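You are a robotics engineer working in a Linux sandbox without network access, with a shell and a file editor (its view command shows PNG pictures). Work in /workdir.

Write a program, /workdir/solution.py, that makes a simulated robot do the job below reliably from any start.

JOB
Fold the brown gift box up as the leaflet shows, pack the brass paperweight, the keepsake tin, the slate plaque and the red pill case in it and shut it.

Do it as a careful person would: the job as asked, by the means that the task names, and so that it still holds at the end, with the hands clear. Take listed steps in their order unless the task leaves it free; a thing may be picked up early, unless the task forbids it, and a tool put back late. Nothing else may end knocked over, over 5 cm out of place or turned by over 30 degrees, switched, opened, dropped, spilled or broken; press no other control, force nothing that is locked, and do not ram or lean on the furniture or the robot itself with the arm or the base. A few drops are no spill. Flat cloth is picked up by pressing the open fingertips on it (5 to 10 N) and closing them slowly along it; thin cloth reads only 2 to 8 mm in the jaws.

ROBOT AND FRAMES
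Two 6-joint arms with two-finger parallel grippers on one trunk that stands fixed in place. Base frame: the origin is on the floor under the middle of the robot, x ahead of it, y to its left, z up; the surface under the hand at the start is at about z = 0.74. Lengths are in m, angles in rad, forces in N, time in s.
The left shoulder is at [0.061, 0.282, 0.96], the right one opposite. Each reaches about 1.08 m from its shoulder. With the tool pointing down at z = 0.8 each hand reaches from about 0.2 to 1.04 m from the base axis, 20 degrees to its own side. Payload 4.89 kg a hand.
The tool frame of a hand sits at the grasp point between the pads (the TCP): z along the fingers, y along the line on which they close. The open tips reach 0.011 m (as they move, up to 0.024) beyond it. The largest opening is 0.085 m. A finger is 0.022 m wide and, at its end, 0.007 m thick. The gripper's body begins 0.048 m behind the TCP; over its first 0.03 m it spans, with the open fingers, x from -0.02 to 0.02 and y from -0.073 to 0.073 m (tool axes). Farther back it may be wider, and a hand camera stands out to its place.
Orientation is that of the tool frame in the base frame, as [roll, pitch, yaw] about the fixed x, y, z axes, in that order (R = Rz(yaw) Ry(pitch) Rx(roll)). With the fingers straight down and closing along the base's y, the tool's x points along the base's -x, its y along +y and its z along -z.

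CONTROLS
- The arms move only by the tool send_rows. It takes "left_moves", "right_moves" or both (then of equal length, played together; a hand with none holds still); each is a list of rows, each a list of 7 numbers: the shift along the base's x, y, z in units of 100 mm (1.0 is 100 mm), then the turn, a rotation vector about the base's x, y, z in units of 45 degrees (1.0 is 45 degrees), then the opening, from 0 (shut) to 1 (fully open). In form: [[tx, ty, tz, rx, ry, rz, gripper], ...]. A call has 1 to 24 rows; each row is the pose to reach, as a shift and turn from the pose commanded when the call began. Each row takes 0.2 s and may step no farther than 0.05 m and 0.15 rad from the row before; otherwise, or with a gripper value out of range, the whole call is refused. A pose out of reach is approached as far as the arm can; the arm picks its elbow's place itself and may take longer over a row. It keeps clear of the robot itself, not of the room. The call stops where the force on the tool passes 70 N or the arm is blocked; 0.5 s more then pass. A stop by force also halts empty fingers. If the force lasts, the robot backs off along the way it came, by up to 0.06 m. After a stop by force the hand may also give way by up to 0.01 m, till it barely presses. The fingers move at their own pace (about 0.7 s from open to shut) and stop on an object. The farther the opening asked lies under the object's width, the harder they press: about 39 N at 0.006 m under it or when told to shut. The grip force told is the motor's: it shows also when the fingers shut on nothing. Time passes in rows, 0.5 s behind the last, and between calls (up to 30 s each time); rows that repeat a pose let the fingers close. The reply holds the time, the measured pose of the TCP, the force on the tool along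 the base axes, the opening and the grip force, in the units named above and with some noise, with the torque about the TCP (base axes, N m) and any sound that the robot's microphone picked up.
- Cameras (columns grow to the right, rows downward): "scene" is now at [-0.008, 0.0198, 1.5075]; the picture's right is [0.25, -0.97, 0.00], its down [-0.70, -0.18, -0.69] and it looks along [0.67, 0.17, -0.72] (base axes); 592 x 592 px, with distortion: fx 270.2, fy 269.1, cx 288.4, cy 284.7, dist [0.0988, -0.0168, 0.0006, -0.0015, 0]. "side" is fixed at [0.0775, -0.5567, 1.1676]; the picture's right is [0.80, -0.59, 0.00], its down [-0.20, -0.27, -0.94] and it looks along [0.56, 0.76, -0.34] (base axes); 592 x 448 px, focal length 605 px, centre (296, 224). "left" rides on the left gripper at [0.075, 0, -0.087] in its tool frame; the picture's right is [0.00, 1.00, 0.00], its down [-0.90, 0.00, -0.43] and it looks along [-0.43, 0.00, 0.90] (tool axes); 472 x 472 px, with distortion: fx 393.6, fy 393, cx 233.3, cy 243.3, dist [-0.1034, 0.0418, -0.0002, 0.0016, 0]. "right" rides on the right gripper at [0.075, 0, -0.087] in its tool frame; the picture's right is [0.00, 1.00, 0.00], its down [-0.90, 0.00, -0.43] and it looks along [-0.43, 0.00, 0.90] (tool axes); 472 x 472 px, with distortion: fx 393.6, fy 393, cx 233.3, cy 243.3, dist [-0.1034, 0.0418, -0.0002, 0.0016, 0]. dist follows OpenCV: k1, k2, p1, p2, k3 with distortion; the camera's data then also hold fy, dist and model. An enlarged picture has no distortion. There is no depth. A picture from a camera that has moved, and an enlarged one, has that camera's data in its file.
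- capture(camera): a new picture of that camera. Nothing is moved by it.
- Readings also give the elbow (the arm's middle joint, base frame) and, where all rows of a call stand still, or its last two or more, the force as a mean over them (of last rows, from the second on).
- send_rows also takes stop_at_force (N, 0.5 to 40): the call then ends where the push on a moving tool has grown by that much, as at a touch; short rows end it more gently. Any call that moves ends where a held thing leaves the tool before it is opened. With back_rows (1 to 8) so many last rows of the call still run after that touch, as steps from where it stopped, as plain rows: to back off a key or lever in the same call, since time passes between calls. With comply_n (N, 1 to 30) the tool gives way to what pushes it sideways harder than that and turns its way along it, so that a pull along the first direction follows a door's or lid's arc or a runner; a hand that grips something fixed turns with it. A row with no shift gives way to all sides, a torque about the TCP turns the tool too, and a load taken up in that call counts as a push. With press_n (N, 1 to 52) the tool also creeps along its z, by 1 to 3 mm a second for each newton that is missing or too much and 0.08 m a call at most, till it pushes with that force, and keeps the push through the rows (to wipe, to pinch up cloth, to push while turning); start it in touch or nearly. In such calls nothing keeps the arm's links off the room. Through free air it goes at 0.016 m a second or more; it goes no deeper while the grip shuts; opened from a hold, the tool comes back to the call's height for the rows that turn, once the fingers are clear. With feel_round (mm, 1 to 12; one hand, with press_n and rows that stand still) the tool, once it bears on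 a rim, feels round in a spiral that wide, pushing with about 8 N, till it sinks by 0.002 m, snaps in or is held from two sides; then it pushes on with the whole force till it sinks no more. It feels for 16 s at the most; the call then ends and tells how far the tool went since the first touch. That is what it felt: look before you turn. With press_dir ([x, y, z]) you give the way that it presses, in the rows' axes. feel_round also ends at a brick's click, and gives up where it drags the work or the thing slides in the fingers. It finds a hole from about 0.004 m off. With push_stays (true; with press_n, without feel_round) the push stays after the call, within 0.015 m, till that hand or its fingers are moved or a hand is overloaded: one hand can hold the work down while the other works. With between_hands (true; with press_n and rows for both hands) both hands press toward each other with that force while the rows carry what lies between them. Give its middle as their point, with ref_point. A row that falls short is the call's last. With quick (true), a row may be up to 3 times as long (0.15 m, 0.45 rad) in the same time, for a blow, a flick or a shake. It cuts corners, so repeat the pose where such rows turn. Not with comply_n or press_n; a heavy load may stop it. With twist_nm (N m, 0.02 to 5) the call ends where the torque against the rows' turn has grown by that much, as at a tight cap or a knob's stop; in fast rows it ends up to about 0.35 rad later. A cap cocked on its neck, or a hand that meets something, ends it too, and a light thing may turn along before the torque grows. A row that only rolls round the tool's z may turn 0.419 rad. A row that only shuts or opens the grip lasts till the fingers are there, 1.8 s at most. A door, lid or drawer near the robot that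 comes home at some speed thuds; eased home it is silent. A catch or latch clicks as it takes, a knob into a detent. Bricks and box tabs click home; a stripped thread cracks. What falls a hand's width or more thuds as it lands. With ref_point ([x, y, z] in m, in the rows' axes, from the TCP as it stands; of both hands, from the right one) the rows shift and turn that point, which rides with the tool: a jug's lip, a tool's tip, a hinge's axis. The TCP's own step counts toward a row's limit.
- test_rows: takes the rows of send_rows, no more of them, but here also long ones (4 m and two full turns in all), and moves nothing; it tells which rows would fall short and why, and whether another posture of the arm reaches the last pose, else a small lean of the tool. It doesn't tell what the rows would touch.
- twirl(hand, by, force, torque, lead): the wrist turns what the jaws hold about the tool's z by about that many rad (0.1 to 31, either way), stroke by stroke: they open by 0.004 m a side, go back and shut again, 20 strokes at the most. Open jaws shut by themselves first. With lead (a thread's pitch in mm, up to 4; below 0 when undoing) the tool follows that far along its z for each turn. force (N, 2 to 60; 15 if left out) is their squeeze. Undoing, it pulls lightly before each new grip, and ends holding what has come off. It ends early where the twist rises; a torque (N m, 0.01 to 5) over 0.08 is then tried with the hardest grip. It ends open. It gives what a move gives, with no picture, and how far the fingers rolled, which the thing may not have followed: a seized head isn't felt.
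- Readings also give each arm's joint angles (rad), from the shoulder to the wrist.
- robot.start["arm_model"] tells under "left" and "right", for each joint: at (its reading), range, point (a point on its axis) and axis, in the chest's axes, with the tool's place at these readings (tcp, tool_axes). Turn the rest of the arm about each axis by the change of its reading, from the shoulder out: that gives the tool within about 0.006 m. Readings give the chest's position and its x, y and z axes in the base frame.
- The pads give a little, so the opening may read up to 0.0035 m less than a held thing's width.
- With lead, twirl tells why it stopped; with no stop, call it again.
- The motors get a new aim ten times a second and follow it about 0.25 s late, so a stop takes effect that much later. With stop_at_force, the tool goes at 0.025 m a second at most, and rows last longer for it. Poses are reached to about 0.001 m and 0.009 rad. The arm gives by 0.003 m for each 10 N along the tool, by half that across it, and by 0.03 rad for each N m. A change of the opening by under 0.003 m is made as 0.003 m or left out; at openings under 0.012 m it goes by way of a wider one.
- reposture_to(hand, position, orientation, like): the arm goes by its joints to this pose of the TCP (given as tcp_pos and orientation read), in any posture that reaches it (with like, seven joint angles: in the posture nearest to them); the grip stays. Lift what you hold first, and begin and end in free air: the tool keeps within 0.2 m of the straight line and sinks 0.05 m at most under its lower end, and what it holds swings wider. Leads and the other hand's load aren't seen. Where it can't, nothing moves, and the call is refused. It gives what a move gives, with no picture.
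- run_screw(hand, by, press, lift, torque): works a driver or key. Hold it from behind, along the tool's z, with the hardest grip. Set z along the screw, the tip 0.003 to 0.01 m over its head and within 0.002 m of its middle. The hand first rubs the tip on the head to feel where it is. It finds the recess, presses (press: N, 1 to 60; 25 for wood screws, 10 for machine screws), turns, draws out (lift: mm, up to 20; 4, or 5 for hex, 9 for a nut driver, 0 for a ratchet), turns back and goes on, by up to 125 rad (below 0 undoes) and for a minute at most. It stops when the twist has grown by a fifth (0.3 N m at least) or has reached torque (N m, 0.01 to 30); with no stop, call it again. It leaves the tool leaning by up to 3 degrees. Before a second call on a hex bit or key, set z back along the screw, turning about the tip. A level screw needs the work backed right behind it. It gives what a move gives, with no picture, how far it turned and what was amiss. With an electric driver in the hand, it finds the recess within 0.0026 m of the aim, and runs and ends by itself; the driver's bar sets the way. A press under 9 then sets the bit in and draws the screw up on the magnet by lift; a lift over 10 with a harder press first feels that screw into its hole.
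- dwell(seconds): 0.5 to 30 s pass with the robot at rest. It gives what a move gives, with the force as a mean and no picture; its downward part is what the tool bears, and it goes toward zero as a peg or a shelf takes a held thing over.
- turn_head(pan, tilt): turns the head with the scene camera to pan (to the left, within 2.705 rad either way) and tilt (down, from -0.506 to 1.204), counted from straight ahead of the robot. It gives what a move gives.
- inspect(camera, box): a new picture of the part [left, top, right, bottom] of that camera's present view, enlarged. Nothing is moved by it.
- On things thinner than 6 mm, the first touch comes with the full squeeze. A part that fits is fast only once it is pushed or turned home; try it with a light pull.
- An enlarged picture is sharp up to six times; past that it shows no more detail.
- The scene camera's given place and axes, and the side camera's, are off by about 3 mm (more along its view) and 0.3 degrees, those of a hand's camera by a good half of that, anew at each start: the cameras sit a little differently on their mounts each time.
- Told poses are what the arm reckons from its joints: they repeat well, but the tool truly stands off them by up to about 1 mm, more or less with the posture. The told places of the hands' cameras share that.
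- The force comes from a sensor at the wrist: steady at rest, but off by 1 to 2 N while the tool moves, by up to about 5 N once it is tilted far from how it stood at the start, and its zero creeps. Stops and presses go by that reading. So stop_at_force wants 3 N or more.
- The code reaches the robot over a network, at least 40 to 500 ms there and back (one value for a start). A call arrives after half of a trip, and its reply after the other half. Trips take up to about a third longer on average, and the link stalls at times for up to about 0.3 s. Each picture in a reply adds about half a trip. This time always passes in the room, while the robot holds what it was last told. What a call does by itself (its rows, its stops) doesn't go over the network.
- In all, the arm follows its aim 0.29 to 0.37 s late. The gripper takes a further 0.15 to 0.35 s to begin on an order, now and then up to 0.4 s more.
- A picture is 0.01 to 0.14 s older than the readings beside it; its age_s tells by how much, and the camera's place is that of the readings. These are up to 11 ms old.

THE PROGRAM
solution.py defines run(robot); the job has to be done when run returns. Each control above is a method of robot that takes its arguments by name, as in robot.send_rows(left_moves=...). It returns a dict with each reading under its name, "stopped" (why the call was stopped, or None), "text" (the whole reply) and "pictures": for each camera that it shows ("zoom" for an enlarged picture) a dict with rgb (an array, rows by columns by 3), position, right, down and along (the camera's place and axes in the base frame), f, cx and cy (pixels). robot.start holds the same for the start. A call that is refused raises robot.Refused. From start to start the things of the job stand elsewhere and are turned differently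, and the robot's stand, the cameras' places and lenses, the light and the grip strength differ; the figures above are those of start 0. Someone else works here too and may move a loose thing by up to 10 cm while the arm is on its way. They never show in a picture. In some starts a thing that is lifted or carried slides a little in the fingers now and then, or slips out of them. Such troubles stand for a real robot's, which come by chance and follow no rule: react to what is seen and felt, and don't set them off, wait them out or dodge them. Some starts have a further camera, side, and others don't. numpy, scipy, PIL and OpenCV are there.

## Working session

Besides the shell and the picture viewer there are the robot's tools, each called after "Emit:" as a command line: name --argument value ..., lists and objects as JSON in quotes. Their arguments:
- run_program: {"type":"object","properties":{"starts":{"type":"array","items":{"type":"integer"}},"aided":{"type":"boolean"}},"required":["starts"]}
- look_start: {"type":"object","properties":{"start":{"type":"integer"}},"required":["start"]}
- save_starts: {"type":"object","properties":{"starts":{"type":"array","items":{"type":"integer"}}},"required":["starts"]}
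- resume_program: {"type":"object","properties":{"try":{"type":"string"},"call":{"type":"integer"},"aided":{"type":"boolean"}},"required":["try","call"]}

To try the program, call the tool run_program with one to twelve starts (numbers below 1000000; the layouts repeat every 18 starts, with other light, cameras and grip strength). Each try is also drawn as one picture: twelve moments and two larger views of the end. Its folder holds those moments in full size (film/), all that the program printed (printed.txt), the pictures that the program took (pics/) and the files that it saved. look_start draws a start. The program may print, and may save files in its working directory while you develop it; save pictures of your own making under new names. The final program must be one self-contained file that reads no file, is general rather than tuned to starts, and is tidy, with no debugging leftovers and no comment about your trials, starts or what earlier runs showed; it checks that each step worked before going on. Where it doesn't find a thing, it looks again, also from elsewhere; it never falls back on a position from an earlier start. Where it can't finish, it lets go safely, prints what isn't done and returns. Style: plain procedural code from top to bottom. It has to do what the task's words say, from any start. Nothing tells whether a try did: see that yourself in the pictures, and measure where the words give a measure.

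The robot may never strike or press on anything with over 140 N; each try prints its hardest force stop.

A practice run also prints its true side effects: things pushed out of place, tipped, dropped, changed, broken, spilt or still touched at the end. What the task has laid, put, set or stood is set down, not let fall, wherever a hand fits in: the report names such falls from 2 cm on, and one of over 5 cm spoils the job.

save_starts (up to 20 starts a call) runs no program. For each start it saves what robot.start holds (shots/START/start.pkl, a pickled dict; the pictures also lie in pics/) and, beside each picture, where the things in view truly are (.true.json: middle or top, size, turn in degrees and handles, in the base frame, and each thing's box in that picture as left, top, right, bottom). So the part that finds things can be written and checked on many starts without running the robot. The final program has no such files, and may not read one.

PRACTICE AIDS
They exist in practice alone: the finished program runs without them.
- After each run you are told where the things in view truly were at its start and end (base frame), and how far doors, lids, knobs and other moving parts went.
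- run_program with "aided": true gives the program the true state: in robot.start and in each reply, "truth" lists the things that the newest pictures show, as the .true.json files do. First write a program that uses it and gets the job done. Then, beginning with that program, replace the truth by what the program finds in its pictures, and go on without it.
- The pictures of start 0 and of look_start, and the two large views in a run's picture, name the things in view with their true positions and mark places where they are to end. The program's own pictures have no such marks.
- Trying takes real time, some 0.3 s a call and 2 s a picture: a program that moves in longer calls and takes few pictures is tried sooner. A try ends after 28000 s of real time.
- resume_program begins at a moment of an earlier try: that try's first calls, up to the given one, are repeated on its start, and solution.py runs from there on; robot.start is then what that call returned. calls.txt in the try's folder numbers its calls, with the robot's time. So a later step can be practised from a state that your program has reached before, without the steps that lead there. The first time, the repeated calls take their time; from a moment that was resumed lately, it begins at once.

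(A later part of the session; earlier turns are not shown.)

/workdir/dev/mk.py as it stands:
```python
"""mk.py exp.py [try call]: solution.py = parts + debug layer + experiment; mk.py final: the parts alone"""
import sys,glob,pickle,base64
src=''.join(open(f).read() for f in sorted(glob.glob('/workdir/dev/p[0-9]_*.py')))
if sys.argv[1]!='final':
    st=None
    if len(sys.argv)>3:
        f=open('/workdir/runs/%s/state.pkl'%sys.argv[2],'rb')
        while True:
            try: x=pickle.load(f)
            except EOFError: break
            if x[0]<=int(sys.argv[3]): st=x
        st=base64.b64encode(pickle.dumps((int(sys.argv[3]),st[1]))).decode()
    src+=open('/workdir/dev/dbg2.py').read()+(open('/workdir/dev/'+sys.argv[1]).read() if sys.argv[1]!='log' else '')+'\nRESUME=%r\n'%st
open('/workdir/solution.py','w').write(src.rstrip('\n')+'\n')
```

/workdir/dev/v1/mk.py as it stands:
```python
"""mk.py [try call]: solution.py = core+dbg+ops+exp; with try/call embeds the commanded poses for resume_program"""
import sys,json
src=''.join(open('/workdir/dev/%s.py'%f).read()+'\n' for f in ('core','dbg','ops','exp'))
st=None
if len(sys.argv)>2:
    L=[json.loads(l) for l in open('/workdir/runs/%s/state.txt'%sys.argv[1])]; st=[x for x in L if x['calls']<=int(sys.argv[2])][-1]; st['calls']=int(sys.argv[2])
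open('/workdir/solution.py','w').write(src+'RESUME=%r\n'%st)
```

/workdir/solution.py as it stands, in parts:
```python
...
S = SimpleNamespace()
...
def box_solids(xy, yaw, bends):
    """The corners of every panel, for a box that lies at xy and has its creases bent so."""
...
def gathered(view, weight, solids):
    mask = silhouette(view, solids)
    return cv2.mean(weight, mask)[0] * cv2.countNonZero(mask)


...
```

```bash
cd /workdir; cat dev/p2_see.py
```

```text
# ---------------------------------------------------------------- seeing

def project(picture, points):
    d = points / 1000 - picture['position']
    depth = np.maximum(d @ picture['along'], 1e-3)
    x, y = d @ picture['right'] / depth, d @ picture['down'] / depth
    if picture.get('dist') is not None:
        k1, k2, p1, p2, k3 = picture['dist']
        r2 = np.minimum(x * x + y * y, 2.5)
        gain = 1 + r2 * (k1 + r2 * (k2 + r2 * k3))
        x, y = (x * gain + 2 * p1 * x * y + p2 * (r2 + 2 * x * x), y * gain + 2 * p2 * x * y + p1 * (r2 + 2 * y * y))
    return np.stack([picture['f'] * x + picture['cx'], picture.get('fy', picture['f']) * y + picture['cy']], -1)


def overhead(picture, centre, half, scale, z=CARD, warp=np.eye(2, 3)):
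    """The picture laid out on the level z round centre. The grid is askew, so that no edge runs along it."""
    n = int(2 * half / scale)
    grid = yawed(17)[:2, :2] * scale
    first = centre[:2] - grid @ [n / 2, n / 2]
    xy = np.stack(np.meshgrid(np.arange(n), np.arange(n)), -1) @ grid.T + first
    points = np.dstack([xy @ warp[:, :2].T + warp[:, 2], np.full((n, n), TABLE + z)])
    rgb = cv2.remap(np.asarray(picture['rgb'], np.float32), project(picture, points).astype(np.float32), None, cv2.INTER_LINEAR)
    return SimpleNamespace(rgb=rgb, log=np.log(rgb + 4), seen=rgb.max(2) > 0, xy=xy, z=TABLE + z, scale=scale,
                           first=first, to_grid=np.linalg.inv(grid), eye=np.array(picture['position']) * 1000)


def head_view(centre, half, scale=1.0, z=CARD):
    """An enlarged picture of the head camera, laid out on the table."""
    ring = project(S.lens, np.array([[centre[0] + half * cos(a), centre[1] + half * sin(a), TABLE] for a in range(0, 360, 30)]))
    size = np.array(S.lens['rgb'].shape[1::-1]) - 1
    side = min(np.ptp(ring, axis=0).max(), size.min())
    corner = np.clip((ring.min(0) + ring.max(0) - side) / 2, 0, size - side)
    reply = S.robot.inspect(camera='scene', box=[int(x) for x in (*corner, *(corner + side))])
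    S.picture = reply['pictures']['zoom']
    return overhead(S.picture, centre, half, scale, z, S.warp)


def hand_view(s, centre, half, scale=1.0, z=CARD):
    return overhead(S.robot.capture(camera=HAND[s])['pictures'][HAND[s]], centre, half, scale, z)


def silhouette(view, solids):
    """The cells of the view that the solids cover."""
    mask = np.zeros(view.seen.shape, np.uint8)
    for corners in solids:
        ray = corners - view.eye
        xy = view.eye[:2] + ray[:, :2] * (view.z - view.eye[2]) / ray[:, 2:]
        cells = np.round((xy - view.first) @ view.to_grid.T * 16).astype(np.int32)
        cv2.fillConvexPoly(mask, cv2.convexHull(cells), 1, cv2.LINE_8, 4)
    return mask


def grown(view, mask, by):
    return cv2.distanceTransform((mask == 0).astype(np.uint8), cv2.DIST_L2, 3) * view.scale <= by


def gathered(view, weight, solids):
    mask = silhouette(view, solids)
    return cv2.mean(weight, mask)[0] * cv2.countNonZero(mask)


def best_fit(score, values, steps):
    """Changes the values, in ever finer steps, till their score is highest."""
    values, steps = np.array(values, float), np.diag(np.array(steps, float))
    best = score(values)
    for _ in range(6):
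        for _ in range(20):
            before = best
            for step in (*steps, *-steps):
                trial = score(values + step)
                if trial > best:
                    values, best = values + step, trial
            if best == before:
                break
        steps /= 2
    return values


def warmth(view):
    return view.log[..., 0] - view.log[..., 2]


def card_weight(view, expected):
    """1 on card, -1 on the table, and 0 where a dark hand or the picture's edge hides both."""
    light = view.log.mean(2)
    inside = view.seen & (expected > 0)
    around = view.seen & grown(view, expected, 60) & ~inside
    if not inside.any() or not around.any():
        raise RuntimeError('the box is out of view')
    card, table = np.percentile(warmth(view)[inside], 70), np.percentile(warmth(view)[around], 40)
    weight = np.clip((2 * warmth(view) - card - table) / max(card - table, 0.2) * 1.5, -1, 1)
    hidden = (light < np.percentile(light[around], 70) - 0.75) & (weight < 0)
    return np.where(view.seen & ~hidden, weight, 0).astype(np.float32)


def agreement(view, weight, solids):
    """Near 1 if there is card just inside the solids' outline and table just outside."""
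    mask = silhouette(view, solids)
    inner, outer = grown(view, 1 - mask, 8) & (mask > 0), grown(view, mask, 8) & (mask == 0)
    return (weight[inner].sum() - weight[outer].sum()) / max(1, np.abs(weight[inner | outer]).sum())


def fit_box(view, *loose):
    """Fits the place of the box, and the bends of the loose panels, to the view. Tells how well it agrees."""
    def solids_of(x):
        return box_solids(x[:2], x[2], {**S.bends, **dict(zip(loose, x[3:]))})

    def score(x):
        return gathered(view, weight, solids_of(x)) if min(x[3:], default=0) >= 0 else -np.inf

    values = [*S.origin[:2], S.yaw, *(S.bends.get(name, 0) for name in loose)]
    weight = card_weight(view, silhouette(view, solids_of(values)))
    for _ in range(2 if loose else 1):
        for i in range(3, len(values)):
            values = max(([*values[:i], bend, *values[i + 1:]] for bend in (values[i], *range(0, 121, 8))), key=score)
        values = best_fit(score, values, [8, 8, 3] + [8] * len(loose))
    set_box(values[:2], values[2])
    S.bends.update(zip(loose, values[3:]))
    return agreement(view, weight, solids_of(values))


def search_box():
    """Sets the box to the place and yaw at which it matches the head camera's whole view best."""
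    S.lens = S.robot.capture(camera='scene')['pictures']['scene']
    view = overhead(S.lens, np.array([600.0, 100.0]), 600, 4)
    level = np.median(warmth(view)[view.seen])
    weight = np.clip((warmth(view) - level) / 0.2 - 1, -1, 1) * view.seen
    n, half = len(weight), int(290 / view.scale)
    middle = view.xy[n // 2, n // 2]
    best = -np.inf
    for yaw in range(0, 360, 4):
        offset = (yawed(yaw) @ MIDDLE)[:2]
        mask = silhouette(view, box_solids(middle - offset, yaw, S.bends))
        inner, outer = grown(view, 1 - mask, 25) & (mask > 0), grown(view, mask, 25) & (mask == 0)
        pattern = (0.3 * mask + 0.7 * inner - outer)[n // 2 - half:n // 2 + half + 1, n // 2 - half:n // 2 + half + 1]
        _, score, _, (column, row) = cv2.minMaxLoc(cv2.filter2D(weight.astype(np.float32), -1, pattern.astype(np.float32),
                                                                borderType=cv2.BORDER_CONSTANT))
        if score > best:
            best = score
            set_box(view.xy[row, column] - offset, yaw)


def blurred(view, image, by):
    return cv2.GaussianBlur(image.astype(np.float32), (0, 0), max(0.6, by / view.scale))


def slopes(view, blur):
    """The change of the colours' logarithms for each mm, along the columns and along the rows."""
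    image = blurred(view, view.log, blur)
    return [cv2.Sobel(image, -1, dx, 1 - dx, scale=1 / 8 / view.scale) for dx in (1, 0)]


def bare_table(view):
    """The cells of plain table top that hang together with those round the box."""
    across, along = slopes(view, 2)
    plain = (np.sqrt((across ** 2 + along ** 2).mean(2)) < 0.009) & view.seen
    plain = ~grown(view, ~plain, 5)
    box = silhouette(view, box_solids(S.origin, S.yaw, S.bends))
    labels = cv2.connectedComponents((plain & (box == 0)).astype(np.uint8), connectivity=4)[1]
    counts = np.bincount(labels[grown(view, box, 50)])
    counts[0] = 0
    return np.isin(labels, np.flatnonzero(counts > 0.1 * counts.sum()))


def match_gift(view, name, allowed, yaws):
    """Where, among the allowed cells, the gift's outline, colour and lettering match best: (match, xy, yaw)."""
    length, width, _, _ = GIFTS[name]
    across, along = slopes(view, 0.7)
    xx, yy, xy = (across ** 2).mean(2), (along ** 2).mean(2), (across * along).mean(2)
    strength = xx + yy + 0.012 ** 2
    edges = (xx - yy) / strength, 2 * xy / strength
    cool = view.seen & (warmth(view) <= np.percentile(warmth(view)[view.seen], 50))
    tint = view.log - np.median(view.log[cool], axis=0)
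    red = np.clip((tint[..., 0] - tint[..., 1] - 0.3) / 0.3, 0, 1)
    yellow = np.clip((tint[..., 1] - tint[..., 2] - 0.3) / 0.2, 0, 1) * (1 - red)
    grey = np.maximum(np.clip(2 - (tint[..., 0] - tint[..., 2]) / 0.17, 0, 1), view.rgb.min(2) > 215)
    colour = {'red pill case': red, 'brass paperweight': yellow}.get(name, grey)
    colour = np.minimum(1, blurred(view, colour, width / 4) * 2) * allowed
    strokes = cv2.morphologyEx(view.log.mean(2), cv2.MORPH_TOPHAT, np.ones((int(5 / view.scale) * 2 + 1,) * 2))
    lettering = np.clip(strokes / 0.35 - 0.4, 0, 1)
    n = int(length * 0.75 / view.scale)
    offsets = view.xy[:2 * n + 1, :2 * n + 1] - view.xy[n, n]
    best = (0, view.first, 0)
    for yaw in yaws if length > width else [0]:
        local = np.abs(offsets @ yawed(yaw)[:2, :2]) - [length / 2, width / 2]
        outside = local.max(2) if length > width else norm(offsets) - length / 2
        rim = np.exp(-0.5 * ((outside + 0.5) / max(1.0, view.scale * 0.7)) ** 2)
        angle = 2 * np.arctan2(*np.gradient(outside))
        match = sum(cv2.filter2D(e, -1, (rim * f(angle) / rim.sum()).astype(np.float32)) for e, f in zip(edges, (np.cos, np.sin)))
        if name == 'slate plaque':
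            line = np.all(local < [-7, -14], axis=2)
            margin = (outside < -3) & ~line
            pattern = (line / line.sum() - margin / margin.sum()).astype(np.float32)
            match += 0.4 * np.maximum(0, np.minimum(cv2.filter2D(lettering, -1, pattern) / 0.45, 1) - match)
        _, score, _, (column, row) = cv2.minMaxLoc(match * colour)
        if score > best[0]:
            best = score, view.xy[row, column], yaw
    return best


def track_box(*loose):
    """Finds the box anew with the head camera, and with it the bends of the loose panels."""
    bends = dict(S.bends)
    if fit_box(head_view(place(MIDDLE), 310), *loose) < 0.68:
        S.bends = bends
        search_box()
        if fit_box(head_view(place(MIDDLE), 310), *loose) < 0.55:
            raise RuntimeError('the box was not found as it should be')


def find_blank():
    """Looks for the flat blank, with other poses of the head if need be."""
    stand_back(*HAND)
    for pan in (0.1, 0.5, -0.4):
        S.reply = S.robot.turn_head(pan=pan, tilt=0.9)
        S.warp, S.bends = np.eye(2, 3), {}
        search_box()
        if fit_box(head_view(place(MIDDLE), 310)) > 0.6:
            return True
    return False


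def note_gifts(view):
    """Adds the gifts that the view shows on the table or in the box to those found, the best match first."""
    allowed = silhouette(view, [S.table]) * view.seen
    matches = {}
    while len(S.gifts) < len(GIFTS):
        for xy, _ in S.gifts.values():
            allowed[norm(view.xy - xy) < 35] = 0
        for name in GIFTS.keys() - S.gifts.keys():
            if name not in matches or any(norm(matches[name][1] - xy) < 35 for xy, _ in S.gifts.values()):
                matches[name] = match_gift(view, name, allowed, range(0, 180, 6))
        name = max(matches, key=lambda name: matches[name][0])
        match, *lies = matches.pop(name)
        if match < 0.6:
            break
        S.gifts[name] = lies


def find_gifts():
    """Finds the gifts with the head camera, and looks for missing ones from above. Gives the head's view."""
    stand_back(*HAND)
    view = head_view(np.array([620.0, 0.0]), 420, 1.6, 17)
    if S.table is None:
        outline = cv2.convexHull(view.xy[bare_table(view)].astype(np.float32))[:, 0]
        S.table = np.column_stack([outline, np.full(len(outline), view.z)])
    S.gifts = {}
    note_gifts(view)
    for s, xy in ((1, (720, -130)), (1, (480, -130)), (1, (480, 80)), (-1, (700, 100)), (-1, (480, 300))):
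        if len(S.gifts) < len(GIFTS):
            move({s: [upright(xy, 320, -s * 90, 85)]})
            note_gifts(hand_view(s, np.array(xy, float), 300, 1.2, 17))
            stand_back(s)
    return view


def calibrate():
    """Corrects the cameras by the flat blank, as the right hand's camera sees it from two opposite sides."""
    stand_back(*HAND)
    track_box()
    middle = place(MIDDLE)
    head = overhead(S.picture, middle, 310, 1.0)
    seen = []
    for azimuth in (-90, 90):
        move({1: [upright(middle[:2] + [0, 90 * sin(azimuth)], 320, azimuth, 85)]})
        if fit_box(hand_view(1, middle, 310)) < 0.6:
            return False
        seen.append(np.array([*S.origin[:2], S.yaw]))
    x, y, yaw = np.mean(seen, axis=0)
    set_box((x, y), yaw)
    S.hand_error[1] = yawed(90)[:2, :2] @ (seen[0] - seen[1])[:2] / 2
    solids = box_solids((x, y), yaw, {})
    weight = card_weight(head, silhouette(head, solids))

    def warp_of(p):
        stretch = np.reshape(p[2:], (2, 2))
        return np.column_stack([np.eye(2) + stretch, p[:2] - stretch @ middle[:2]])

    def score(p):
        warp = warp_of(p)
        return gathered(head, weight, [np.column_stack([c[:, :2] @ warp[:, :2].T + warp[:, 2], c[:, 2]]) for c in solids])

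    S.warp = warp_of(best_fit(score, np.zeros(6), [6, 6] + [0.02] * 4))
    park(1)
    return True
```

```bash
cd /workdir; cat dev/p4_fold.py
```

```text
# ---------------------------------------------------------------- folding the body

def take_hold(s, spot):
    """Hand s pins the card at the pose that spot gives, and the other one makes way. A strayed box is slid back."""
    loose = ['floor', 'back wall'] if S.built else []
    for _ in range(4):
        if norm(measured(s)[0] - spot()[0]) > 22 or force(s)[2] < 18:
            move({s: [raised(s, 150), over(spot(), 150)]})
            if force(-s)[2] < 18:
                track_box(*loose)
            move({s: [over(spot(), 150), shifted(spot(), [0, 0, 30]), shifted(spot(), [1, 0, 5])]})
            press(s, 30)
        park(-s)
        S.bends['back wall'] = 0
        track_box(*loose[:1])
        stray = (LID_PLACE if S.built else BODY_PLACE) - S.origin[:2]
        if norm(stray) < 25:
            return
        move({s: [shifted(S.aim[s], [*stray * 1.15, 0])]}, step=12)
        set_box(S.origin[:2] + stray, S.yaw)
    raise RuntimeError('the box could not be slid to its place')


def pin_floor(s, v):
    take_hold(s, lambda: leaning(s, s * 40, v))


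def edge_at(length, bend):
    """The lower corner of a panel's free edge: how far out from its crease, and how high."""
    return length * cos(bend) + CARD / 2 * sin(bend), length * sin(bend) + CARD / 2 * (1 - cos(bend))


def pusher(root, out):
    """The poses of a shut, upright hand whose fingers' narrow side is r out from a crease and z high."""
    return lambda r, z: pose((root[0] + out[0] * r, root[1] + out[1] * r, z), DOWN, (*out, 0), dx=-11)


def nudge_up(s, panel, finger, length, push, bend, rise=1.0):
    """Pushes against the edge of a flat panel and lifts it by friction, till the hand feels that it came along."""
    arc = [edge_at(length, a) for a in np.linspace(0, bend, 5)[1:]]
    clear, low = length + 9, -2.0
    work(s, [raised(s), over(finger(clear, 40)), finger(clear, 40), finger(clear, 10)])
    free = force(s)
    for wanted in (19, 21, 22, 23) if S.bends.get(panel, 0) < 20 else ():
        work(s, [finger(clear, 2), finger(clear, low)])
        low += np.clip((force(s)[2] - free[2] - 3.5) * 0.45, -2, 3)
        work(s, [finger(length + 2, low), finger(length - push, low)])
        push += np.clip((wanted - norm((force(s) - free)[:2])) * 0.3, -2.5, 4)
        work(s, [finger(length - push, low)] + [finger(r - push, z * rise) for r, z in arc])
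        lifted = norm((force(s) - free)[:2]) > 4
        work(s, [finger(clear, arc[-1][1]), finger(clear, 6)])
        if lifted:
            break
    work(s, [finger(clear, low + 3.5)])


def push_up(s, finger, length, drop):
    """Drives the fingertips under the lifted edge and pushes the panel upright."""
    work(s, [finger(edge_at(length, a)[0] - np.interp(a, [40, 70], [7.5, 4.5]), max(1.5, edge_at(length, a)[1] - drop))
             for a in np.linspace(13, 90, 9)])


def overbend(s, finger, r, bend, seconds):
    """Bends an upright panel on and keeps it there, since card springs back by about two fifths."""
    arc = [finger(edge_at(r, a)[0] - 4 * sin(a), edge_at(r, a)[1] + 1.2 * cos(a))
           for a in np.linspace(90, bend, int((bend - 90) / 12) + 2)]
    work(s, arc)
    wait(seconds)
    work(s, arc[::-1] + [finger(32, r - 6), finger(32, r + 30)])


def fold_side(s):
    pin_floor(-s, 0)
    finger = pusher((s * 86.5, 0), (s, 0))
    nudge_up(s, SIDE[s], finger, 49.8, 7.5, 36)
    push_up(s, finger, 49.8, 9.2)
    overbend(s, finger, 41, 151, 7)
    park(s)
    S.bends.update({EAR[s, 1]: -12, EAR[s, -1]: -12})
    track_box(SIDE[s])
    return S.bends[SIDE[s]] > 65


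def on_ear(s, e, bend):
    """The fingertips low on the outside of the ear at the end e of side s."""
    along = np.array([-s * sin(bend), e * cos(bend), 0])
    inward = np.array([-s * cos(bend), -e * sin(bend), 0])
    lean = np.interp(bend, [100, 146], [14, 6])
    return pose(np.array([s * 88, e * 73.5, 10 + 11 * sin(bend)]) + 44 * along - CARD / 2 * inward,
                inward * tan(lean) + DOWN, e * inward, dx=e * 11)


def fold_ears(s):
    pin_floor(-s, 0 if s < 0 else 30)
    for e in (1, -1):
        if S.bends.get(EAR[s, e], 0) < 45:
            start = shifted(on_ear(s, e, 0), S.axes @ [s * 22, 0, 0])
            work(s, [raised(s, 100), over(start, 100), start])
            work(s, [on_ear(s, e, a) for a in np.linspace(0, 146, 12)])
            wait(6)
            work(s, [on_ear(s, e, a) for a in np.linspace(146, 75, 6)[1:]] + [over(on_ear(s, e, 75), 100)])
    work(s, [pose((s * 45, -45, 200), (-s * 0.15, 0, -1), (0, -1, 0))])
    view = hand_view(s, place(MIDDLE), 310)
    S.bends.update({SIDE[s]: 80, EAR[s, 1]: 85, EAR[s, -1]: 85})
    lies = S.origin, S.yaw
    fit_box(view)
    weight = card_weight(view, silhouette(view, box_solids(S.origin, S.yaw, S.bends)))
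    for ear in EAR[s, 1], EAR[s, -1]:
        S.bends[ear] = max((85, -12), key=lambda bend: gathered(view, weight, box_solids(S.origin, S.yaw, {**S.bends, ear: bend})))
    set_box(*lies)
    park(s)
    return S.bends[EAR[s, 1]] > 0 and S.bends[EAR[s, -1]] > 0


def curl_front():
    """Creases the inner wall, so that it stands on the flat front wall."""
    pin_floor(-1, 30)
    nudge_up(1, 'inner wall', pusher((0, -131.5), (0, -1)), 50.8, 7, 45, rise=0.85)
    finger = pusher((0, -135), (0, -1))
    push_up(1, finger, 47.3, 11.5)
    overbend(1, finger, 37, 144, 2)
    park(1)
    track_box('inner wall')
    return S.bends['inner wall'] > 55


def lift_front():
    """Creases the front wall by lifting it by the inner wall."""
    def grip(bend, slant, opening, r=28):
        v, z = -76.5 - 58.5 * cos(bend) - r * cos(slant), CARD / 2 + 58.5 * sin(bend) + r * sin(slant)
        return pose((25, v, z), (0, cos(slant), -sin(slant)), (1, 0, 0), opening)

    pin_floor(-1, 30)
    start = S.bends.get('front wall', 0)
    work(1, [over(grip(start, 78 + start * 0.4, 36)), grip(start, 78 + start * 0.4, 36)])
    work(1, [grip(start, 78 + start * 0.4, 0)])
    work(1, [grip(a, 78 + a * 0.4, 0) for a in np.linspace(start, 78, 8)[1:]])
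    work(1, [grip(60, 102, 0), grip(45, 96, 0), grip(36, 105, 0)])
    work(1, [grip(36, 105, 40)])
    work(1, [grip(36, 105, 40, 70)])
    park(1)
    S.bends['inner wall'] = 69
    track_box('front wall')
    return S.bends['front wall'] > 22


def fork(v, z, lean, opening=36):
    """The right hand across the front wall, the edge of its outer fingertip at (v, z), leaning toward the robot."""
    return pose((19, v + opening / 2 * cos(lean), z + opening / 2 * sin(lean)), (0, sin(lean), -cos(lean)), (1, 0, 0), opening)


def press_tabs():
    """Presses on the rolled wall. The right hand's pinch leads the tabs, but has to ease for the wall to sink."""
    top = leaning(-1, -55, -68.5, 57, 22)
    move({-1: [raised(-1, 110), over(top, 110), shifted(top, [1, 0, 6])]})
    press(-1, 52)
    for _ in range(3):
        work(1, [opened(S.aim[1], 16)])
        wait(3)
        work(1, [opened(S.aim[1], 0)])
        wait(0.5)
        if S.clicked:
            break
    move({-1: [shifted(top, [0, 0, 10]), over(top, 130)]})


def lock_front():
    """Stands the front wall up, rolls the inner wall over the ears and presses it down till its tabs click."""
    pin_floor(-1, 30)
    work(1, [over(fork(-168, 40, 45), 150), fork(-168, 40, 45), fork(-148, 25, 45)])
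    work(1, [fork(-79.5 - 70 * cos(a), 55 * sin(a) - 10, 45) for a in np.linspace(36, 90, 7)])
    work(1, [fork(-79.5, 43, lean) for lean in np.linspace(38, 0, 6)])
    for opening, z, deeper in (30, 43, 37), (24, 37, 29), (18, 29, 18), (13, 18, 7):
        work(1, [fork(-79, z, 0, opening)] * 2)
        work(1, [fork(-79, (z + deeper) / 2, 0, opening), fork(-79, deeper, 0, opening)])
    work(1, [fork(-73.3, 7, 0, 0)] * 2)
    if gap(1) < 13:
        press_tabs()
    if S.clicked:
        set_box(LID_PLACE, WORK_YAW)
        move({1: [fork(-73.3, 7, 0, 0)]}, step=12)
    work(1, [opened(S.aim[1], 85)] * 3)
    park(*HAND)
    S.bends.update({'front wall': 90, 'wall top': 90, 'inner wall': 90, SIDE[1]: 88, SIDE[-1]: 88})
    track_box('front wall')
    S.built = S.clicked and S.bends['front wall'] > 65
    if S.built:
        S.bends['front wall'] = 90
    return S.built


# ---------------------------------------------------------------- folding and shutting the lid

def on_side_wall(s, tilt, opening, back=0):
    """Hand s on its side wall, with the body of the box tilted up about the back crease."""
    v, z = -86 - back * sin(35), 22 + back * cos(35)
    return pose((s * 86.5, 76.5 + v * cos(tilt) + z * sin(tilt), CARD / 2 - v * sin(tilt) + z * cos(tilt)),
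                (0, sin(35 - tilt), -cos(35 - tilt)), (0, -1, 0), opening)


def pin_lid(s):
    """The right hand leans out to its side; the left one leans toward the robot too, to leave the flap free."""
    take_hold(s, lambda: leaning(1, 50, 212) if s > 0 else pose((-20, 188, CARD), (tan(18), tan(28), -1), (0, -1, 0), dx=11))


def swing_body():
    """Takes the body by its left wall, swings it up against the pinned lid and lets it go again."""
    tilt = S.bends['floor']
    work(-1, [over(on_side_wall(-1, tilt, 30, 50)), on_side_wall(-1, tilt, 30, 50), on_side_wall(-1, tilt, 30)])
    work(-1, [on_side_wall(-1, tilt, 0)])
    if move({-1: [on_side_wall(-1, a, 0) for a in np.linspace(tilt, 88, 12)]}):
        wait(1)
        work(-1, [on_side_wall(-1, a, 0) for a in np.linspace(88, 38, 6)])
    release_at = S.aim[-1]
    work(-1, [opened(release_at, 30)])
    work(-1, [opened(shifted(release_at, -60 * release_at[1][:, 2]), 30)])
    S.bends['floor'] = 25


def crease_back():
    """Creases the back wall, and does so anew if the wall has slipped from the fingers too early."""
    pin_lid(1)
    for _ in range(3):
        if S.bends['floor'] < 27:
            swing_body()
            pin_lid(1)
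    return S.bends['floor'] > 10


def fold_wing(s):
    """Bends the wing just upright: it has to stay springy, for the wings' grip keeps the lid shut."""
    pin_lid(-s)
    finger = pusher((s * 82, 207), (s, 0))
    nudge_up(s, WING[s], finger, 41.8, 7.5, 38)
    push_up(s, finger, 41.8, 7.4)
    overbend(s, finger, 34, 92, 0.5)
    park(s)
    track_box(WING[s])
    return S.bends[WING[s]] > 35


def fold_flap():
    """Bends the flap so far that it springs back to square. Only a look from the side tells that from flat."""
    pin_lid(-1)
    finger, aside = pusher((-10, 270), (0, 1)), pose((200, 320, 130), DOWN, (1, 0, 0))
    work(1, [aside])
    nudge_up(1, 'flap', finger, 42.5, 7.5, 38)
    push_up(1, finger, 42.5, 7.6)
    overbend(1, finger, 34, 153, 7)
    work(1, [aside, pose((170, 260, 200), DOWN, (1, 0, 0), 85)])
    fit_box(hand_view(1, place(MIDDLE), 310), 'flap')
    S.bends['flap'] = min(S.bends['flap'], 90)
    park(1)
    track_box()
    return S.bends['flap'] > 65


def lower_body():
    """Lets the lid go and presses the floor back on the table."""
    def on_floor(tilt):
        return pose((0, 76.5 - 60 * cos(tilt) + CARD / 2 * sin(tilt), CARD + 60 * sin(tilt)), DOWN, (-1, 0, 0))

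    park(*HAND)
    move({-1: [over(on_floor(50), 200), on_floor(50)]})
    move({-1: [on_floor(a) for a in np.linspace(50, -2, 14)] + [on_floor(-2), on_floor(10)]})
    park(-1)
    S.bends['floor'], S.bends['back wall'] = 0, S.bends['floor'] + S.bends['back wall']
    track_box('back wall', 'floor')
    return S.bends['floor'] < 5


def on_wing(s, back, lid, wing, out=0):
    """Hand s on the outside of its wing, with the back wall, the lid and the wing bent so."""
    slope, under = back + lid, 22 * sin(wing)
    return pose((s * (83.5 + 22 * cos(wing) + out), 76.5 + 51.8 * cos(back) + 112 * cos(slope) - under * sin(slope),
                 CARD / 2 + 51.8 * sin(back) + 112 * sin(slope) + under * cos(slope)),
                (-s * tan(28), 0, -1), (s, 0, 0), dx=-11)


def on_lid(z):
    return pose((30, -35, z), (-0.15, 0, -1), (1, 0, 0))


def on_flap(v, z):
    return pose((-50, v, z), (tan(25), tan(17), -1), (-1, 0, 0))


def guide_lid():
    """Squeezes the wings in from both sides and carries the lid over by them, till they are inside the walls."""
    back, lid = S.bends['back wall'], S.bends.get('lid', 0)
    start = {s: on_wing(s, back, lid, 55, out=35) for s in HAND}
    move({s: [raised(s, 160), over(start[s], 160), start[s]] for s in HAND})
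    move({s: [on_wing(s, back + rise, lid, wing) for rise, wing in ((0, 50), (3, 65), (5.5, 80), (8, 98))] for s in HAND})
    path = list(zip(np.linspace(back + 8, 93, 7), np.linspace(lid, max(lid, 22), 7)))[1:]
    move({s: [on_wing(s, b, a, 98) for b, a in path] for s in HAND})
    move({s: [on_wing(s, 93, a, 98) for a in np.linspace(max(lid, 22), 64, 8)[1:]] for s in HAND})
    aside = on_wing(1, 93, 64, 98, out=15)
    move({1: [aside, over(aside, 170), on_lid(150), on_lid(120), on_lid(105)]})
    aside = on_wing(-1, 93, 64, 98, out=15)
    move({-1: [aside, shifted(aside, S.axes @ [0, -62, 0])]})
    S.bends.update({'back wall': 90, 'lid': 70, WING[1]: 88, WING[-1]: 88})


def tuck_flap():
    """The left hand holds the flap in while the right one lowers the lid, so that it passes inside the front wall."""
    move({-1: [on_flap(v, 79) for v in (-98, -86, -77, -68.5)]})
    move({1: [on_lid(z) for z in np.linspace(101, 80, 5)], -1: [on_flap(-69.5, z) for z in np.linspace(77, 68, 5)]})
    move({-1: [on_flap(-85, 80), pose((-150, -85, 120), (tan(25), 0, -1), (-1, 0, 0))]})


def shut():
    """Shuts the lid, keeps it pressed till its creases have settled, and looks from the side whether it stays."""
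    if S.bends.get('lid', 0) < 65:
        guide_lid()
    else:
        move({1: [raised(1, 170), on_lid(170), on_lid(120), on_lid(105)], -1: [raised(-1, 170), on_flap(-98, 170)]})
    tuck_flap()
    move({1: [on_lid(50)]}, stop_at_force=15)
    wait(10)
    move({1: [shifted(S.aim[1], [0, 0, 10]), on_lid(150)]})
    move({1: [pose((190, 0, 130), (-tan(25), 0, -1), (1, 0, 0), 85)], -1: [upright((380, 420), 260, 90, 85)]})
    wait(4)
    agrees = fit_box(hand_view(1, place((-80, 0, 0)), 330), 'lid', 'back wall')
    park(1)
    return agrees > 0.55 and S.bends['lid'] + S.bends['back wall'] > 174
```

```bash
cd /workdir; python3 - <<'E'
import re
p='dev/p4_fold.py'
s=open(p).read()
old="""        S.bends[ear] = max((85, -12), key=lambda bend: gathered(view, weight, box_solids(S.origin, S.yaw, {**S.bends, ear: bend})))
"""
new="""        guesses = {bend: box_solids(S.origin, S.yaw, {**S.bends, ear: bend}) for bend in (85, -12)}
        S.bends[ear] = max(guesses, key=lambda bend: gathered(view, weight, guesses[bend]))
"""
assert old in s
open(p,'w').write(s.replace(old,new))
E
python3 dev/mk.py final; awk 'length>125{print FILENAME": "FNR": "length}' solution.py; python3 -m pyflakes solution.py 2>&1 | head; grep -n "open(\|pickle\|truth\|print(" solution.py; python3 - <<'E'
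import ast,re
s=open('/workdir/solution.py').read()
t=ast.parse(s)
names=[n.name for n in t.body if isinstance(n,ast.FunctionDef)]+[x.id for n in t.body if isinstance(n,ast.Assign) for x in n.targets if isinstance(x,ast.Name)]
for n in names:
    if len(re.findall(r'\b'+n+r'\b',s))<2: print('unused',n)
print(len(s.splitlines()))
E
grep -n -B3 -A1 "handling the gifts\|--- seeing" solution.py; diff dev/good_049.py solution.py | wc -l
```

```text
solution.py: 290: 128
solution.py: 297: 128
solution.py: 457: 130
solution.py: 941: 127
python3.13: No module named pyflakes
1139:            print(f'{step.__name__}: {trouble}')
1182:        print(f'The hands could not be drawn back: {trouble}')
1184:        print('Not done: ' + ', '.join(step[0] for step in STEPS[done:]) + '.')
1186:        print('The box is folded, packed and shut.')
unused run
1186
266-
267-
268-
269:# ---------------------------------------------------------------- seeing
270-
--
553-    return True
554-
555-
556:# ---------------------------------------------------------------- handling the gifts
557-
151
```

```bash
cd /workdir; python3 - <<'E'
p='dev/p1_base.py'
s=open(p).read().rstrip('\n')+'\n\n'
open(p,'w').write(s)
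E
python3 dev/mk.py final; sed -n 260,272p solution.py; diff dev/good_049.py solution.py
```

```text
def work(s, poses):
    """Takes hand s through the poses, and on to the last one if a light stop ends the way."""
    if not move({s: poses}):
        move({s: poses[-1:]})


# ---------------------------------------------------------------- seeing

def project(picture, points):
    d = points / 1000 - picture['position']
    depth = np.maximum(d @ picture['along'], 1e-3)
53a54,57
> # The upright axis of each arm, and how far from it a hand that points straight down can work.
> SHOULDER = {s: np.array([60.0, -s * 420]) for s in HAND}
> REACH = 890
> 
172c176,178
<     return over(S.aim[s], z)
---
>     """Over where hand s is, and a little toward its shoulder if the arm is stretched out."""
>     wrist = (S.aim[s][0] - 240 * S.aim[s][1][:, 2])[:2] - SHOULDER[s]
>     return shifted(over(S.aim[s], z), [*unit(wrist) * min(0, REACH - norm(wrist)), 0])
262d267
< 
553c558
<     return norm(np.asarray(xy) - [60, -s * 420]) < 890 - spare
---
>     return norm(xy - SHOULDER[s]) < REACH - spare
565,566c570,574
< def grip_azimuth(s, name):
<     """Oblong gifts are taken by their ends, round ones where the fingers have most room."""
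---
> def choose_grip(s, name, lean):
>     """Oblong gifts are taken by their ends, round ones where the fingers have most room.
> 
>     A hand that has to lean does so toward its shoulder, and takes whichever faces allow that.
>     """
569,571c577,578
<     natural = -s * 100
<     if length > width:
<         return natural + wrapped(yaw + 90 - natural, 180)
---
>     natural = np.degrees(np.arctan2(*(SHOULDER[s] - xy)[::-1])) if lean else -s * 100
>     leeway = 90 if lean else 180
580c587,597
<     return max(range(natural - 80, natural + 91, 10), key=room)
---
>     turns = [yaw + 90 - natural] if length > width else range(0, 180, 10)
>     azimuth = max((natural + wrapped(turn, leeway) for turn in turns), key=room)
>     span = length if abs(wrapped(yaw + 90 - azimuth, 180)) < 45 else width
>     return SimpleNamespace(azimuth=azimuth, lean=lean, span=span)
> 
> 
> def gripping(grip, xy, z, spare):
>     """The hand in that grip with its fingertips z over the table point xy, and opened by spare more than the gift."""
>     axes = yawed(grip.azimuth) @ rotation([0, np.radians(grip.lean), 0]) @ np.diag([1.0, -1, -1])
>     tips = np.array([*xy, TABLE + z]) + yawed(grip.azimuth) @ [-10, 0, 11] * sin(grip.lean)
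>     return tips - axes[:, 2] * tip_length(grip.span), axes, grip.span + spare
583,584c600,601
< def holds(s, name):
<     return abs(gap(s) - GIFTS[name][0] + 1) < 4.5
---
> def holds(s, grip):
>     return abs(gap(s) - grip.span + 1) < 4.5
594,595c611
<     """Looks at the gift from close by and grips it. Gives the grip's azimuth, or None if it has no hold."""
<     length, _, height, _ = GIFTS[name]
---
>     """Looks at the gift from close by and grips it. Gives the grip, or None if it has no hold."""
598,599c614,615
<     azimuth, opening = grip_azimuth(s, name), length + (10 if floor else 16)
<     look, height_on_way = upright(xy, 110, azimuth, opening), 200 if S.built else 130
---
>     grip, spare = choose_grip(s, name, 0 if reaches(s, xy) else 35), 10 if floor else 16
>     look, height_on_way = gripping(grip, xy, 107, spare), 200 if S.built else 130
601c617
<     view = hand_view(s, xy, 110, 0.7, floor + height)
---
>     view = hand_view(s, xy, 110, 0.7, floor + GIFTS[name][2])
605c621
<     xy = xy - yawed(azimuth)[:2, :2] @ S.hand_error[s]
---
>     xy = xy - yawed(grip.azimuth)[:2, :2] @ S.hand_error[s]
607,610c623,625
<     azimuth = grip_azimuth(s, name) if length > GIFTS[name][1] else azimuth
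<     grip = opened(upright(xy, floor + 4, azimuth, length), opening)
<     move({s: [shifted(grip, [0, 0, 70 if floor else 30]), shifted(grip, [0, 0, 60 if floor else 22])]})
<     if not move({s: [grip]}, stop_at_force=8):
---
>     grip = choose_grip(s, name, grip.lean)
>     move({s: [gripping(grip, xy, z, spare) for z in ((77, 67) if floor else (34, 26))]})
>     if not move({s: [gripping(grip, xy, floor + 4, spare)]}, stop_at_force=8):
612,614c627,629
<     move({s: [opened(S.aim[s], length - 8)]})
<     if not holds(s, name):
<         return release(s, opening)
---
>     move({s: [opened(S.aim[s], grip.span - 8)]})
>     if not holds(s, grip):
>         return release(s, grip.span + spare)
616c631
<     return azimuth
---
>     return grip
619c634
< def carry(s, name, azimuth, *stations):
---
> def carry(s, grip, *stations):
621,623c636,637
<     length = GIFTS[name][0]
<     poses = [opened(upright(xy, z, azimuth, length), length - 8) for xy, z in stations]
<     if move({s: [over(S.aim[s], poses[0][0][2] - TABLE)] + poses}) and holds(s, name):
---
>     poses = [gripping(grip, xy, z, -8) for xy, z in stations]
>     if move({s: [over(S.aim[s], poses[0][0][2] - TABLE)] + poses}) and holds(s, grip):
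625c639
<     release(s, length + 6)
---
>     release(s, grip.span + 6)
629c643
< def set_down(s, name, xy, azimuth, height, floor):
---
> def set_down(s, grip, xy, height, floor):
631c645
<     if not carry(s, name, azimuth, (xy, height), (xy, floor + 24)):
---
>     if not carry(s, grip, (xy, height), (xy, floor + 24)):
635,636c649,650
<     stands = holds(s, name) and measured(s)[0][2] < low[0][2] + 10
<     release(s, GIFTS[name][0] + 6)
---
>     stands = holds(s, grip) and measured(s)[0][2] < low[0][2] + 10
>     release(s, grip.span + 6)
655c669
<     s = -1 if reaches(-1, xy) and not reaches(1, xy) else 1
---
>     s = 1 if reaches(1, xy) or xy[1] < 0 else -1
668,669c682,683
<     azimuth = pick_up(s, name)
<     done = azimuth is not None and set_down(s, name, goal, azimuth, 30, 0)
---
>     grip = pick_up(s, name)
>     done = grip is not None and set_down(s, grip, goal, 30, 0)
696,697c710,711
<     azimuth = pick_up(1, name)
<     if azimuth is None:
---
>     grip = pick_up(1, name)
>     if grip is None:
700c714
<         if not carry(1, name, azimuth, (place((max(u, 200), v, 0)), 30), (place((200, min(v, 0), 0)), 30)):
---
>         if not carry(1, grip, (place((max(u, 200), v, 0))[:2], 30), (place((200, min(v, 0), 0))[:2], 30)):
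703,704c717,718
<     goal = place((*slot, 0))[:2]
<     if not set_down(1, name, goal, S.yaw - (90 if length == width else 0), 74, CARD):
---
>     goal, grip.azimuth = place((*slot, 0))[:2], S.yaw - (90 if length == width else 0)
>     if not set_down(1, grip, goal, 74, CARD):
885c899,900
<         S.bends[ear] = max((85, -12), key=lambda bend: gathered(view, weight, box_solids(S.origin, S.yaw, {**S.bends, ear: bend})))
---
>         guesses = {bend: box_solids(S.origin, S.yaw, {**S.bends, ear: bend}) for bend in (85, -12)}
>         S.bends[ear] = max(guesses, key=lambda bend: gathered(view, weight, guesses[bend]))
```

```bash
cd /workdir; cp solution.py dev/good_052.py; mkdir -p dev/v4; cp dev/p[0-9]_*.py dev/v4/
```

```text
(no output)
```

Emit:
run_program --starts '[120,121,122,123,124,125,126,127,128,129,130,131]'

```text
start 120: the program ran to its end; ended at 689 s after 324 calls; force stops 0; side effects: none; picture: runs/052_start120/film.png
truly, at the start (base frame, m): brown gift box middle [0.53, 0.162, 0.741], turned 91.0 degrees; brass paperweight middle [0.534, -0.017, 0.748], turned 153.0 degrees; brown gift box inside top [0.528, 0.162, 0.743], turned 91.0 degrees; keepsake tin middle [0.71, -0.155, 0.749], turned 45.0 degrees; slate plaque middle [0.819, 0.012, 0.748], turned 62.0 degrees; red pill case middle [0.603, -0.027, 0.748], turned -87.0 degrees; brown gift box right side middle [0.527, 0.274, 0.741], turned to -0.0 degrees (shut 90.0, open 0.0); blue column middle [0.598, -0.36, 0.767], turned -90.0 degrees; brown gift box right front ear middle [0.63, 0.276, 0.741], turned to -0.0 degrees (shut 90.0, open 0.0); gold star middle [0.488, -0.38, 0.77], turned -90.0 degrees; brown gift box right back ear middle [0.426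, 0.272, 0.741], turned to 0.0 degrees (shut 90.0, open 0.0); brown gift box front wall middle [0.632, 0.164, 0.741], turned to -0.0 degrees (shut 90.0, open 0.0); silver collar middle [0.563, -0.42, 0.746], turned -90.0 degrees; brown gift box wall top middle [0.661, 0.165, 0.741], turned to -0.0 degrees (shut 90.0, open 0.0); brown gift box left side middle [0.532, 0.05, 0.741], turned to -0.0 degrees (shut 90.0, open 0.0); brown gift box back wall middle [0.428, 0.16, 0.741], turned to -0.0 degrees (shut 90.0, open 0.0)
truly, at the end (base frame, m): brown gift box middle [0.466, 0.054, 0.741], turned -92.0 degrees; brass paperweight middle [0.495, 0.054, 0.751], turned 102.0 degrees; brown gift box inside top [0.468, 0.054, 0.743], turned -92.0 degrees; keepsake tin middle [0.439, 0.056, 0.752], turned -27.0 degrees; slate plaque middle [0.468, 0.103, 0.751], turned -1.0 degrees; red pill case middle [0.466, 0.005, 0.751], turned -2.0 degrees; gold star middle [0.488, -0.38, 0.77], turned -90.0 degrees; blue column middle [0.598, -0.36, 0.767], turned -90.0 degrees; brown gift box right side middle [0.463, -0.032, 0.767], turned to 89.6 degrees (shut 90.0, open 0.0); brown gift box right lid wing middle [0.466, -0.028, 0.77], turned to 87.9 degrees (shut 90.0, open 0.0); brown gift box left side middle [0.469, 0.141, 0.767], turned to 89.5 degrees (shut 90.0, open 0.0); brown gift box left lid wing middle [0.471, 0.137, 0.77], turned to 87.9 degrees (shut 90.0, open 0.0); silver collar middle [0.563, -0.42, 0.746], turned -90.0 degrees; brown gift box right back ear middle [0.538, -0.006, 0.767], turned to 90.0 degrees (shut 90.0, open 0.0); brown gift box right front ear middle [0.391, -0.001, 0.767], turned to 89.6 degrees (shut 90.0, open 0.0); brown gift box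 left back ear middle [0.541, 0.11, 0.767], turned to 90.0 degrees (shut 90.0, open 0.0)
truly, parts that move: brown gift box right side turns from 90 (shut) to 0 (open) degrees: -0 at the start, -0 to 146.8 on the way, 89.6 at the end; brown gift box right front ear turns from 90 (shut) to 0 (open) degrees: -0 at the start, -27.9 to 145 on the way, 89.6 at the end; brown gift box right back ear turns from 90 (shut) to 0 (open) degrees: 0 at the start, -27.9 to 143.9 on the way, 90 at the end; brown gift box front wall turns from 90 (shut) to 0 (open) degrees: -0 at the start, -0 to 90.6 on the way, 89.5 at the end; brown gift box wall top turns from 90 (shut) to 0 (open) degrees: -0 at the start, -1.5 to 95.1 on the way, 93 at the end; brown gift box left side turns from 90 (shut) to 0 (open) degrees: -0 at the start, -0 to 145.8 on the way, 89.5 at the end; brown gift box back wall turns from 90 (shut) to 0 (open) degrees: -0 at the start, -0.3 to 90.5 on the way, 90.5 at the end; brown gift box right lid wing turns from 90 (shut) to 0 (open) degrees: 0 at the start, 0 to 100.2 on the way, 87.9 at the end
The box is folded, packed and shut.

start 121: the program ran to its end; ended at 625 s after 314 calls; force stops 0; side effects: none; picture: runs/052_start121/film.png
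truly, at the start (base frame, m): brown gift box middle [0.673, 0.218, 0.741], turned 54.0 degrees; brass paperweight middle [0.749, -0.178, 0.748], turned 12.0 degrees; brown gift box inside top [0.672, 0.219, 0.743], turned 54.0 degrees; keepsake tin middle [0.716, -0.019, 0.749], turned -2.0 degrees; slate plaque middle [0.637, -0.086, 0.748], turned -125.0 degrees; red pill case middle [0.531, 0.049, 0.748], turned -154.0 degrees; brown gift box right back ear middle [0.656, 0.369, 0.741], turned to 0.0 degrees (shut 90.0, open 0.0); brown gift box right lid wing middle [0.569, 0.419, 0.741], turned to 0.0 degrees (shut 90.0, open 0.0); brown gift box back wall middle [0.59, 0.278, 0.741], turned to -0.0 degrees (shut 90.0, open 0.0); brown gift box lid middle [0.512, 0.335, 0.741], turned to 0.0 degrees (shut 90.0, open 0.0); brown gift box right side middle [0.739, 0.309, 0.741], turned to -0.0 degrees (shut 90.0, open 0.0); blue column middle [0.598, -0.41, 0.767], turned -90.0 degrees; brown gift box lid flap middle [0.437, 0.39, 0.741], turned to 0.0 degrees (shut 90.0, open 0.0); brown gift box left front ear middle [0.69, 0.067, 0.741], turned to -0.0 degrees (shut 90.0, open 0.0); brown gift box left back ear middle [0.525, 0.187, 0.741], turned to 0.0 degrees (shut 90.0, open 0.0); brown gift box left lid wing middle [0.449, 0.255, 0.741], turned to 0.0 degrees (shut 90.0, open 0.0)
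truly, at the end (base frame, m): brown gift box middle [0.467, 0.055, 0.741], turned -92.0 degrees; brass paperweight middle [0.497, 0.056, 0.751], turned -20.0 degrees; brown gift box inside top [0.469, 0.055, 0.743], turned -92.0 degrees; keepsake tin middle [0.441, 0.057, 0.752], turned -64.0 degrees; slate plaque middle [0.47, 0.108, 0.751], turned 178.0 degrees; red pill case middle [0.466, 0.009, 0.751], turned 178.0 degrees; brown gift box right side middle [0.463, -0.031, 0.767], turned to 89.6 degrees (shut 90.0, open 0.0); brown gift box right lid wing middle [0.466, -0.028, 0.77], turned to 87.9 degrees (shut 90.0, open 0.0); gold star middle [0.488, -0.43, 0.77], turned -90.0 degrees; blue column middle [0.598, -0.41, 0.767], turned -90.0 degrees; brown gift box left side middle [0.471, 0.142, 0.767], turned to 89.6 degrees (shut 90.0, open 0.0); brown gift box left lid wing middle [0.473, 0.138, 0.77], turned to 87.9 degrees (shut 90.0, open 0.0); brown gift box right back ear middle [0.538, -0.006, 0.767], turned to 89.9 degrees (shut 90.0, open 0.0); brown gift box right front ear middle [0.391, 0.001, 0.767], turned to 89.6 degrees (shut 90.0, open 0.0); brown gift box left back ear middle [0.543, 0.11, 0.767], turned to 89.9 degrees (shut 90.0, open 0.0); brown gift box left front ear middle [0.396, 0.116, 0.767], turned to 89.6 degrees (shut 90.0, open 0.0)
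truly, parts that move: brown gift box right back ear turns from 90 (shut) to 0 (open) degrees: 0 at the start, -28 to 144.1 on the way, 89.9 at the end; brown gift box right lid wing turns from 90 (shut) to 0 (open) degrees: 0 at the start, 0 to 96.6 on the way, 87.9 at the end; brown gift box back wall turns from 90 (shut) to 0 (open) degrees: -0 at the start, -0.5 to 90.4 on the way, 90.4 at the end; brown gift box lid turns from 90 (shut) to 0 (open) degrees: 0 at the start, 0 to 92 on the way, 92 at the end; brown gift box right side turns from 90 (shut) to 0 (open) degrees: -0 at the start, -0 to 146.8 on the way, 89.6 at the end; brown gift box lid flap turns from 90 (shut) to 0 (open) degrees: 0 at the start, 0 to 152.7 on the way, 90.5 at the end; brown gift box left front ear turns from 90 (shut) to 0 (open) degrees: -0 at the start, -27.1 to 145.3 on the way, 89.6 at the end; brown gift box left back ear turns from 90 (shut) to 0 (open) degrees: 0 at the start, -27.1 to 143.9 on the way, 89.9 at the end
The box is folded, packed and shut.

start 122: the program ran to its end; ended at 762 s after 315 calls; force stops 0; side effects: none; picture: runs/052_start122/film.png
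truly, at the start (base frame, m): brown gift box middle [0.596, 0.161, 0.741], turned 163.0 degrees; brass paperweight middle [0.7, -0.066, 0.748], turned 115.0 degrees; brown gift box inside top [0.595, 0.159, 0.743], turned 163.0 degrees; keepsake tin middle [0.786, -0.135, 0.749], turned 34.0 degrees; slate plaque middle [0.79, -0.053, 0.748], turned -102.0 degrees; red pill case middle [0.625, -0.28, 0.748], turned -117.0 degrees; brown gift box lid flap middle [0.508, -0.117, 0.741], turned to 0.0 degrees (shut 90.0, open 0.0); blue column middle [0.648, -0.46, 0.767], turned -90.0 degrees; gold star middle [0.538, -0.48, 0.77], turned -90.0 degrees; brown gift box left lid wing middle [0.632, -0.063, 0.741], turned to 0.0 degrees (shut 90.0, open 0.0); brown gift box right side middle [0.489, 0.195, 0.741], turned to -0.0 degrees (shut 90.0, open 0.0); brown gift box lid middle [0.536, -0.029, 0.741], turned to 0.0 degrees (shut 90.0, open 0.0); brown gift box right back ear middle [0.458, 0.097, 0.741], turned to 0.0 degrees (shut 90.0, open 0.0); brown gift box right front ear middle [0.519, 0.292, 0.741], turned to -0.0 degrees (shut 90.0, open 0.0); silver collar middle [0.613, -0.52, 0.746], turned -90.0 degrees; brown gift box back wall middle [0.565, 0.063, 0.741], turned to -0.0 degrees (shut 90.0, open 0.0)
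truly, at the end (base frame, m): brown gift box middle [0.466, 0.057, 0.741], turned -92.0 degrees; brass paperweight middle [0.499, 0.056, 0.751], turned 40.0 degrees; brown gift box inside top [0.468, 0.057, 0.743], turned -92.0 degrees; keepsake tin middle [0.441, 0.06, 0.752], turned -29.0 degrees; slate plaque middle [0.469, 0.108, 0.751], turned 177.0 degrees; red pill case middle [0.464, 0.009, 0.751], turned 178.0 degrees; brown gift box right side middle [0.463, -0.03, 0.767], turned to 89.7 degrees (shut 90.0, open 0.0); brown gift box right lid wing middle [0.465, -0.026, 0.77], turned to 87.9 degrees (shut 90.0, open 0.0); brown gift box left side middle [0.47, 0.144, 0.767], turned to 89.5 degrees (shut 90.0, open 0.0); brown gift box left lid wing middle [0.472, 0.14, 0.77], turned to 87.9 degrees (shut 90.0, open 0.0); brown gift box right back ear middle [0.537, -0.004, 0.767], turned to 89.8 degrees (shut 90.0, open 0.0); brown gift box right front ear middle [0.391, 0.003, 0.767], turned to 89.6 degrees (shut 90.0, open 0.0); gold star middle [0.538, -0.48, 0.77], turned -90.0 degrees; brown gift box left back ear middle [0.542, 0.112, 0.767], turned to 89.8 degrees (shut 90.0, open 0.0); brown gift box left front ear middle [0.396, 0.117, 0.767], turned to 89.6 degrees (shut 90.0, open 0.0); brown gift box lid middle [0.471, 0.057, 0.79], turned to 91.9 degrees (shut 90.0, open 0.0)
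truly, parts that move: brown gift box lid flap turns from 90 (shut) to 0 (open) degrees: 0 at the start, 0 to 153.1 on the way, 90.8 at the end; brown gift box left lid wing turns from 90 (shut) to 0 (open) degrees: 0 at the start, 0 to 95.6 on the way, 87.9 at the end; brown gift box right side turns from 90 (shut) to 0 (open) degrees: -0 at the start, -0 to 145.5 on the way, 89.7 at the end; brown gift box lid turns from 90 (shut) to 0 (open) degrees: 0 at the start, 0 to 91.9 on the way, 91.9 at the end; brown gift box right back ear turns from 90 (shut) to 0 (open) degrees: 0 at the start, -25.9 to 145 on the way, 89.8 at the end; brown gift box right front ear turns from 90 (shut) to 0 (open) degrees: -0 at the start, -26 to 145.3 on the way, 89.6 at the end; brown gift box back wall turns from 90 (shut) to 0 (open) degrees: -0 at the start, -0.3 to 90.3 on the way, 90.3 at the end; brown gift box inner wall turns from 90 (shut) to 0 (open) degrees: -0 at the start, -0 to 134.2 on the way, 86.3 at the end
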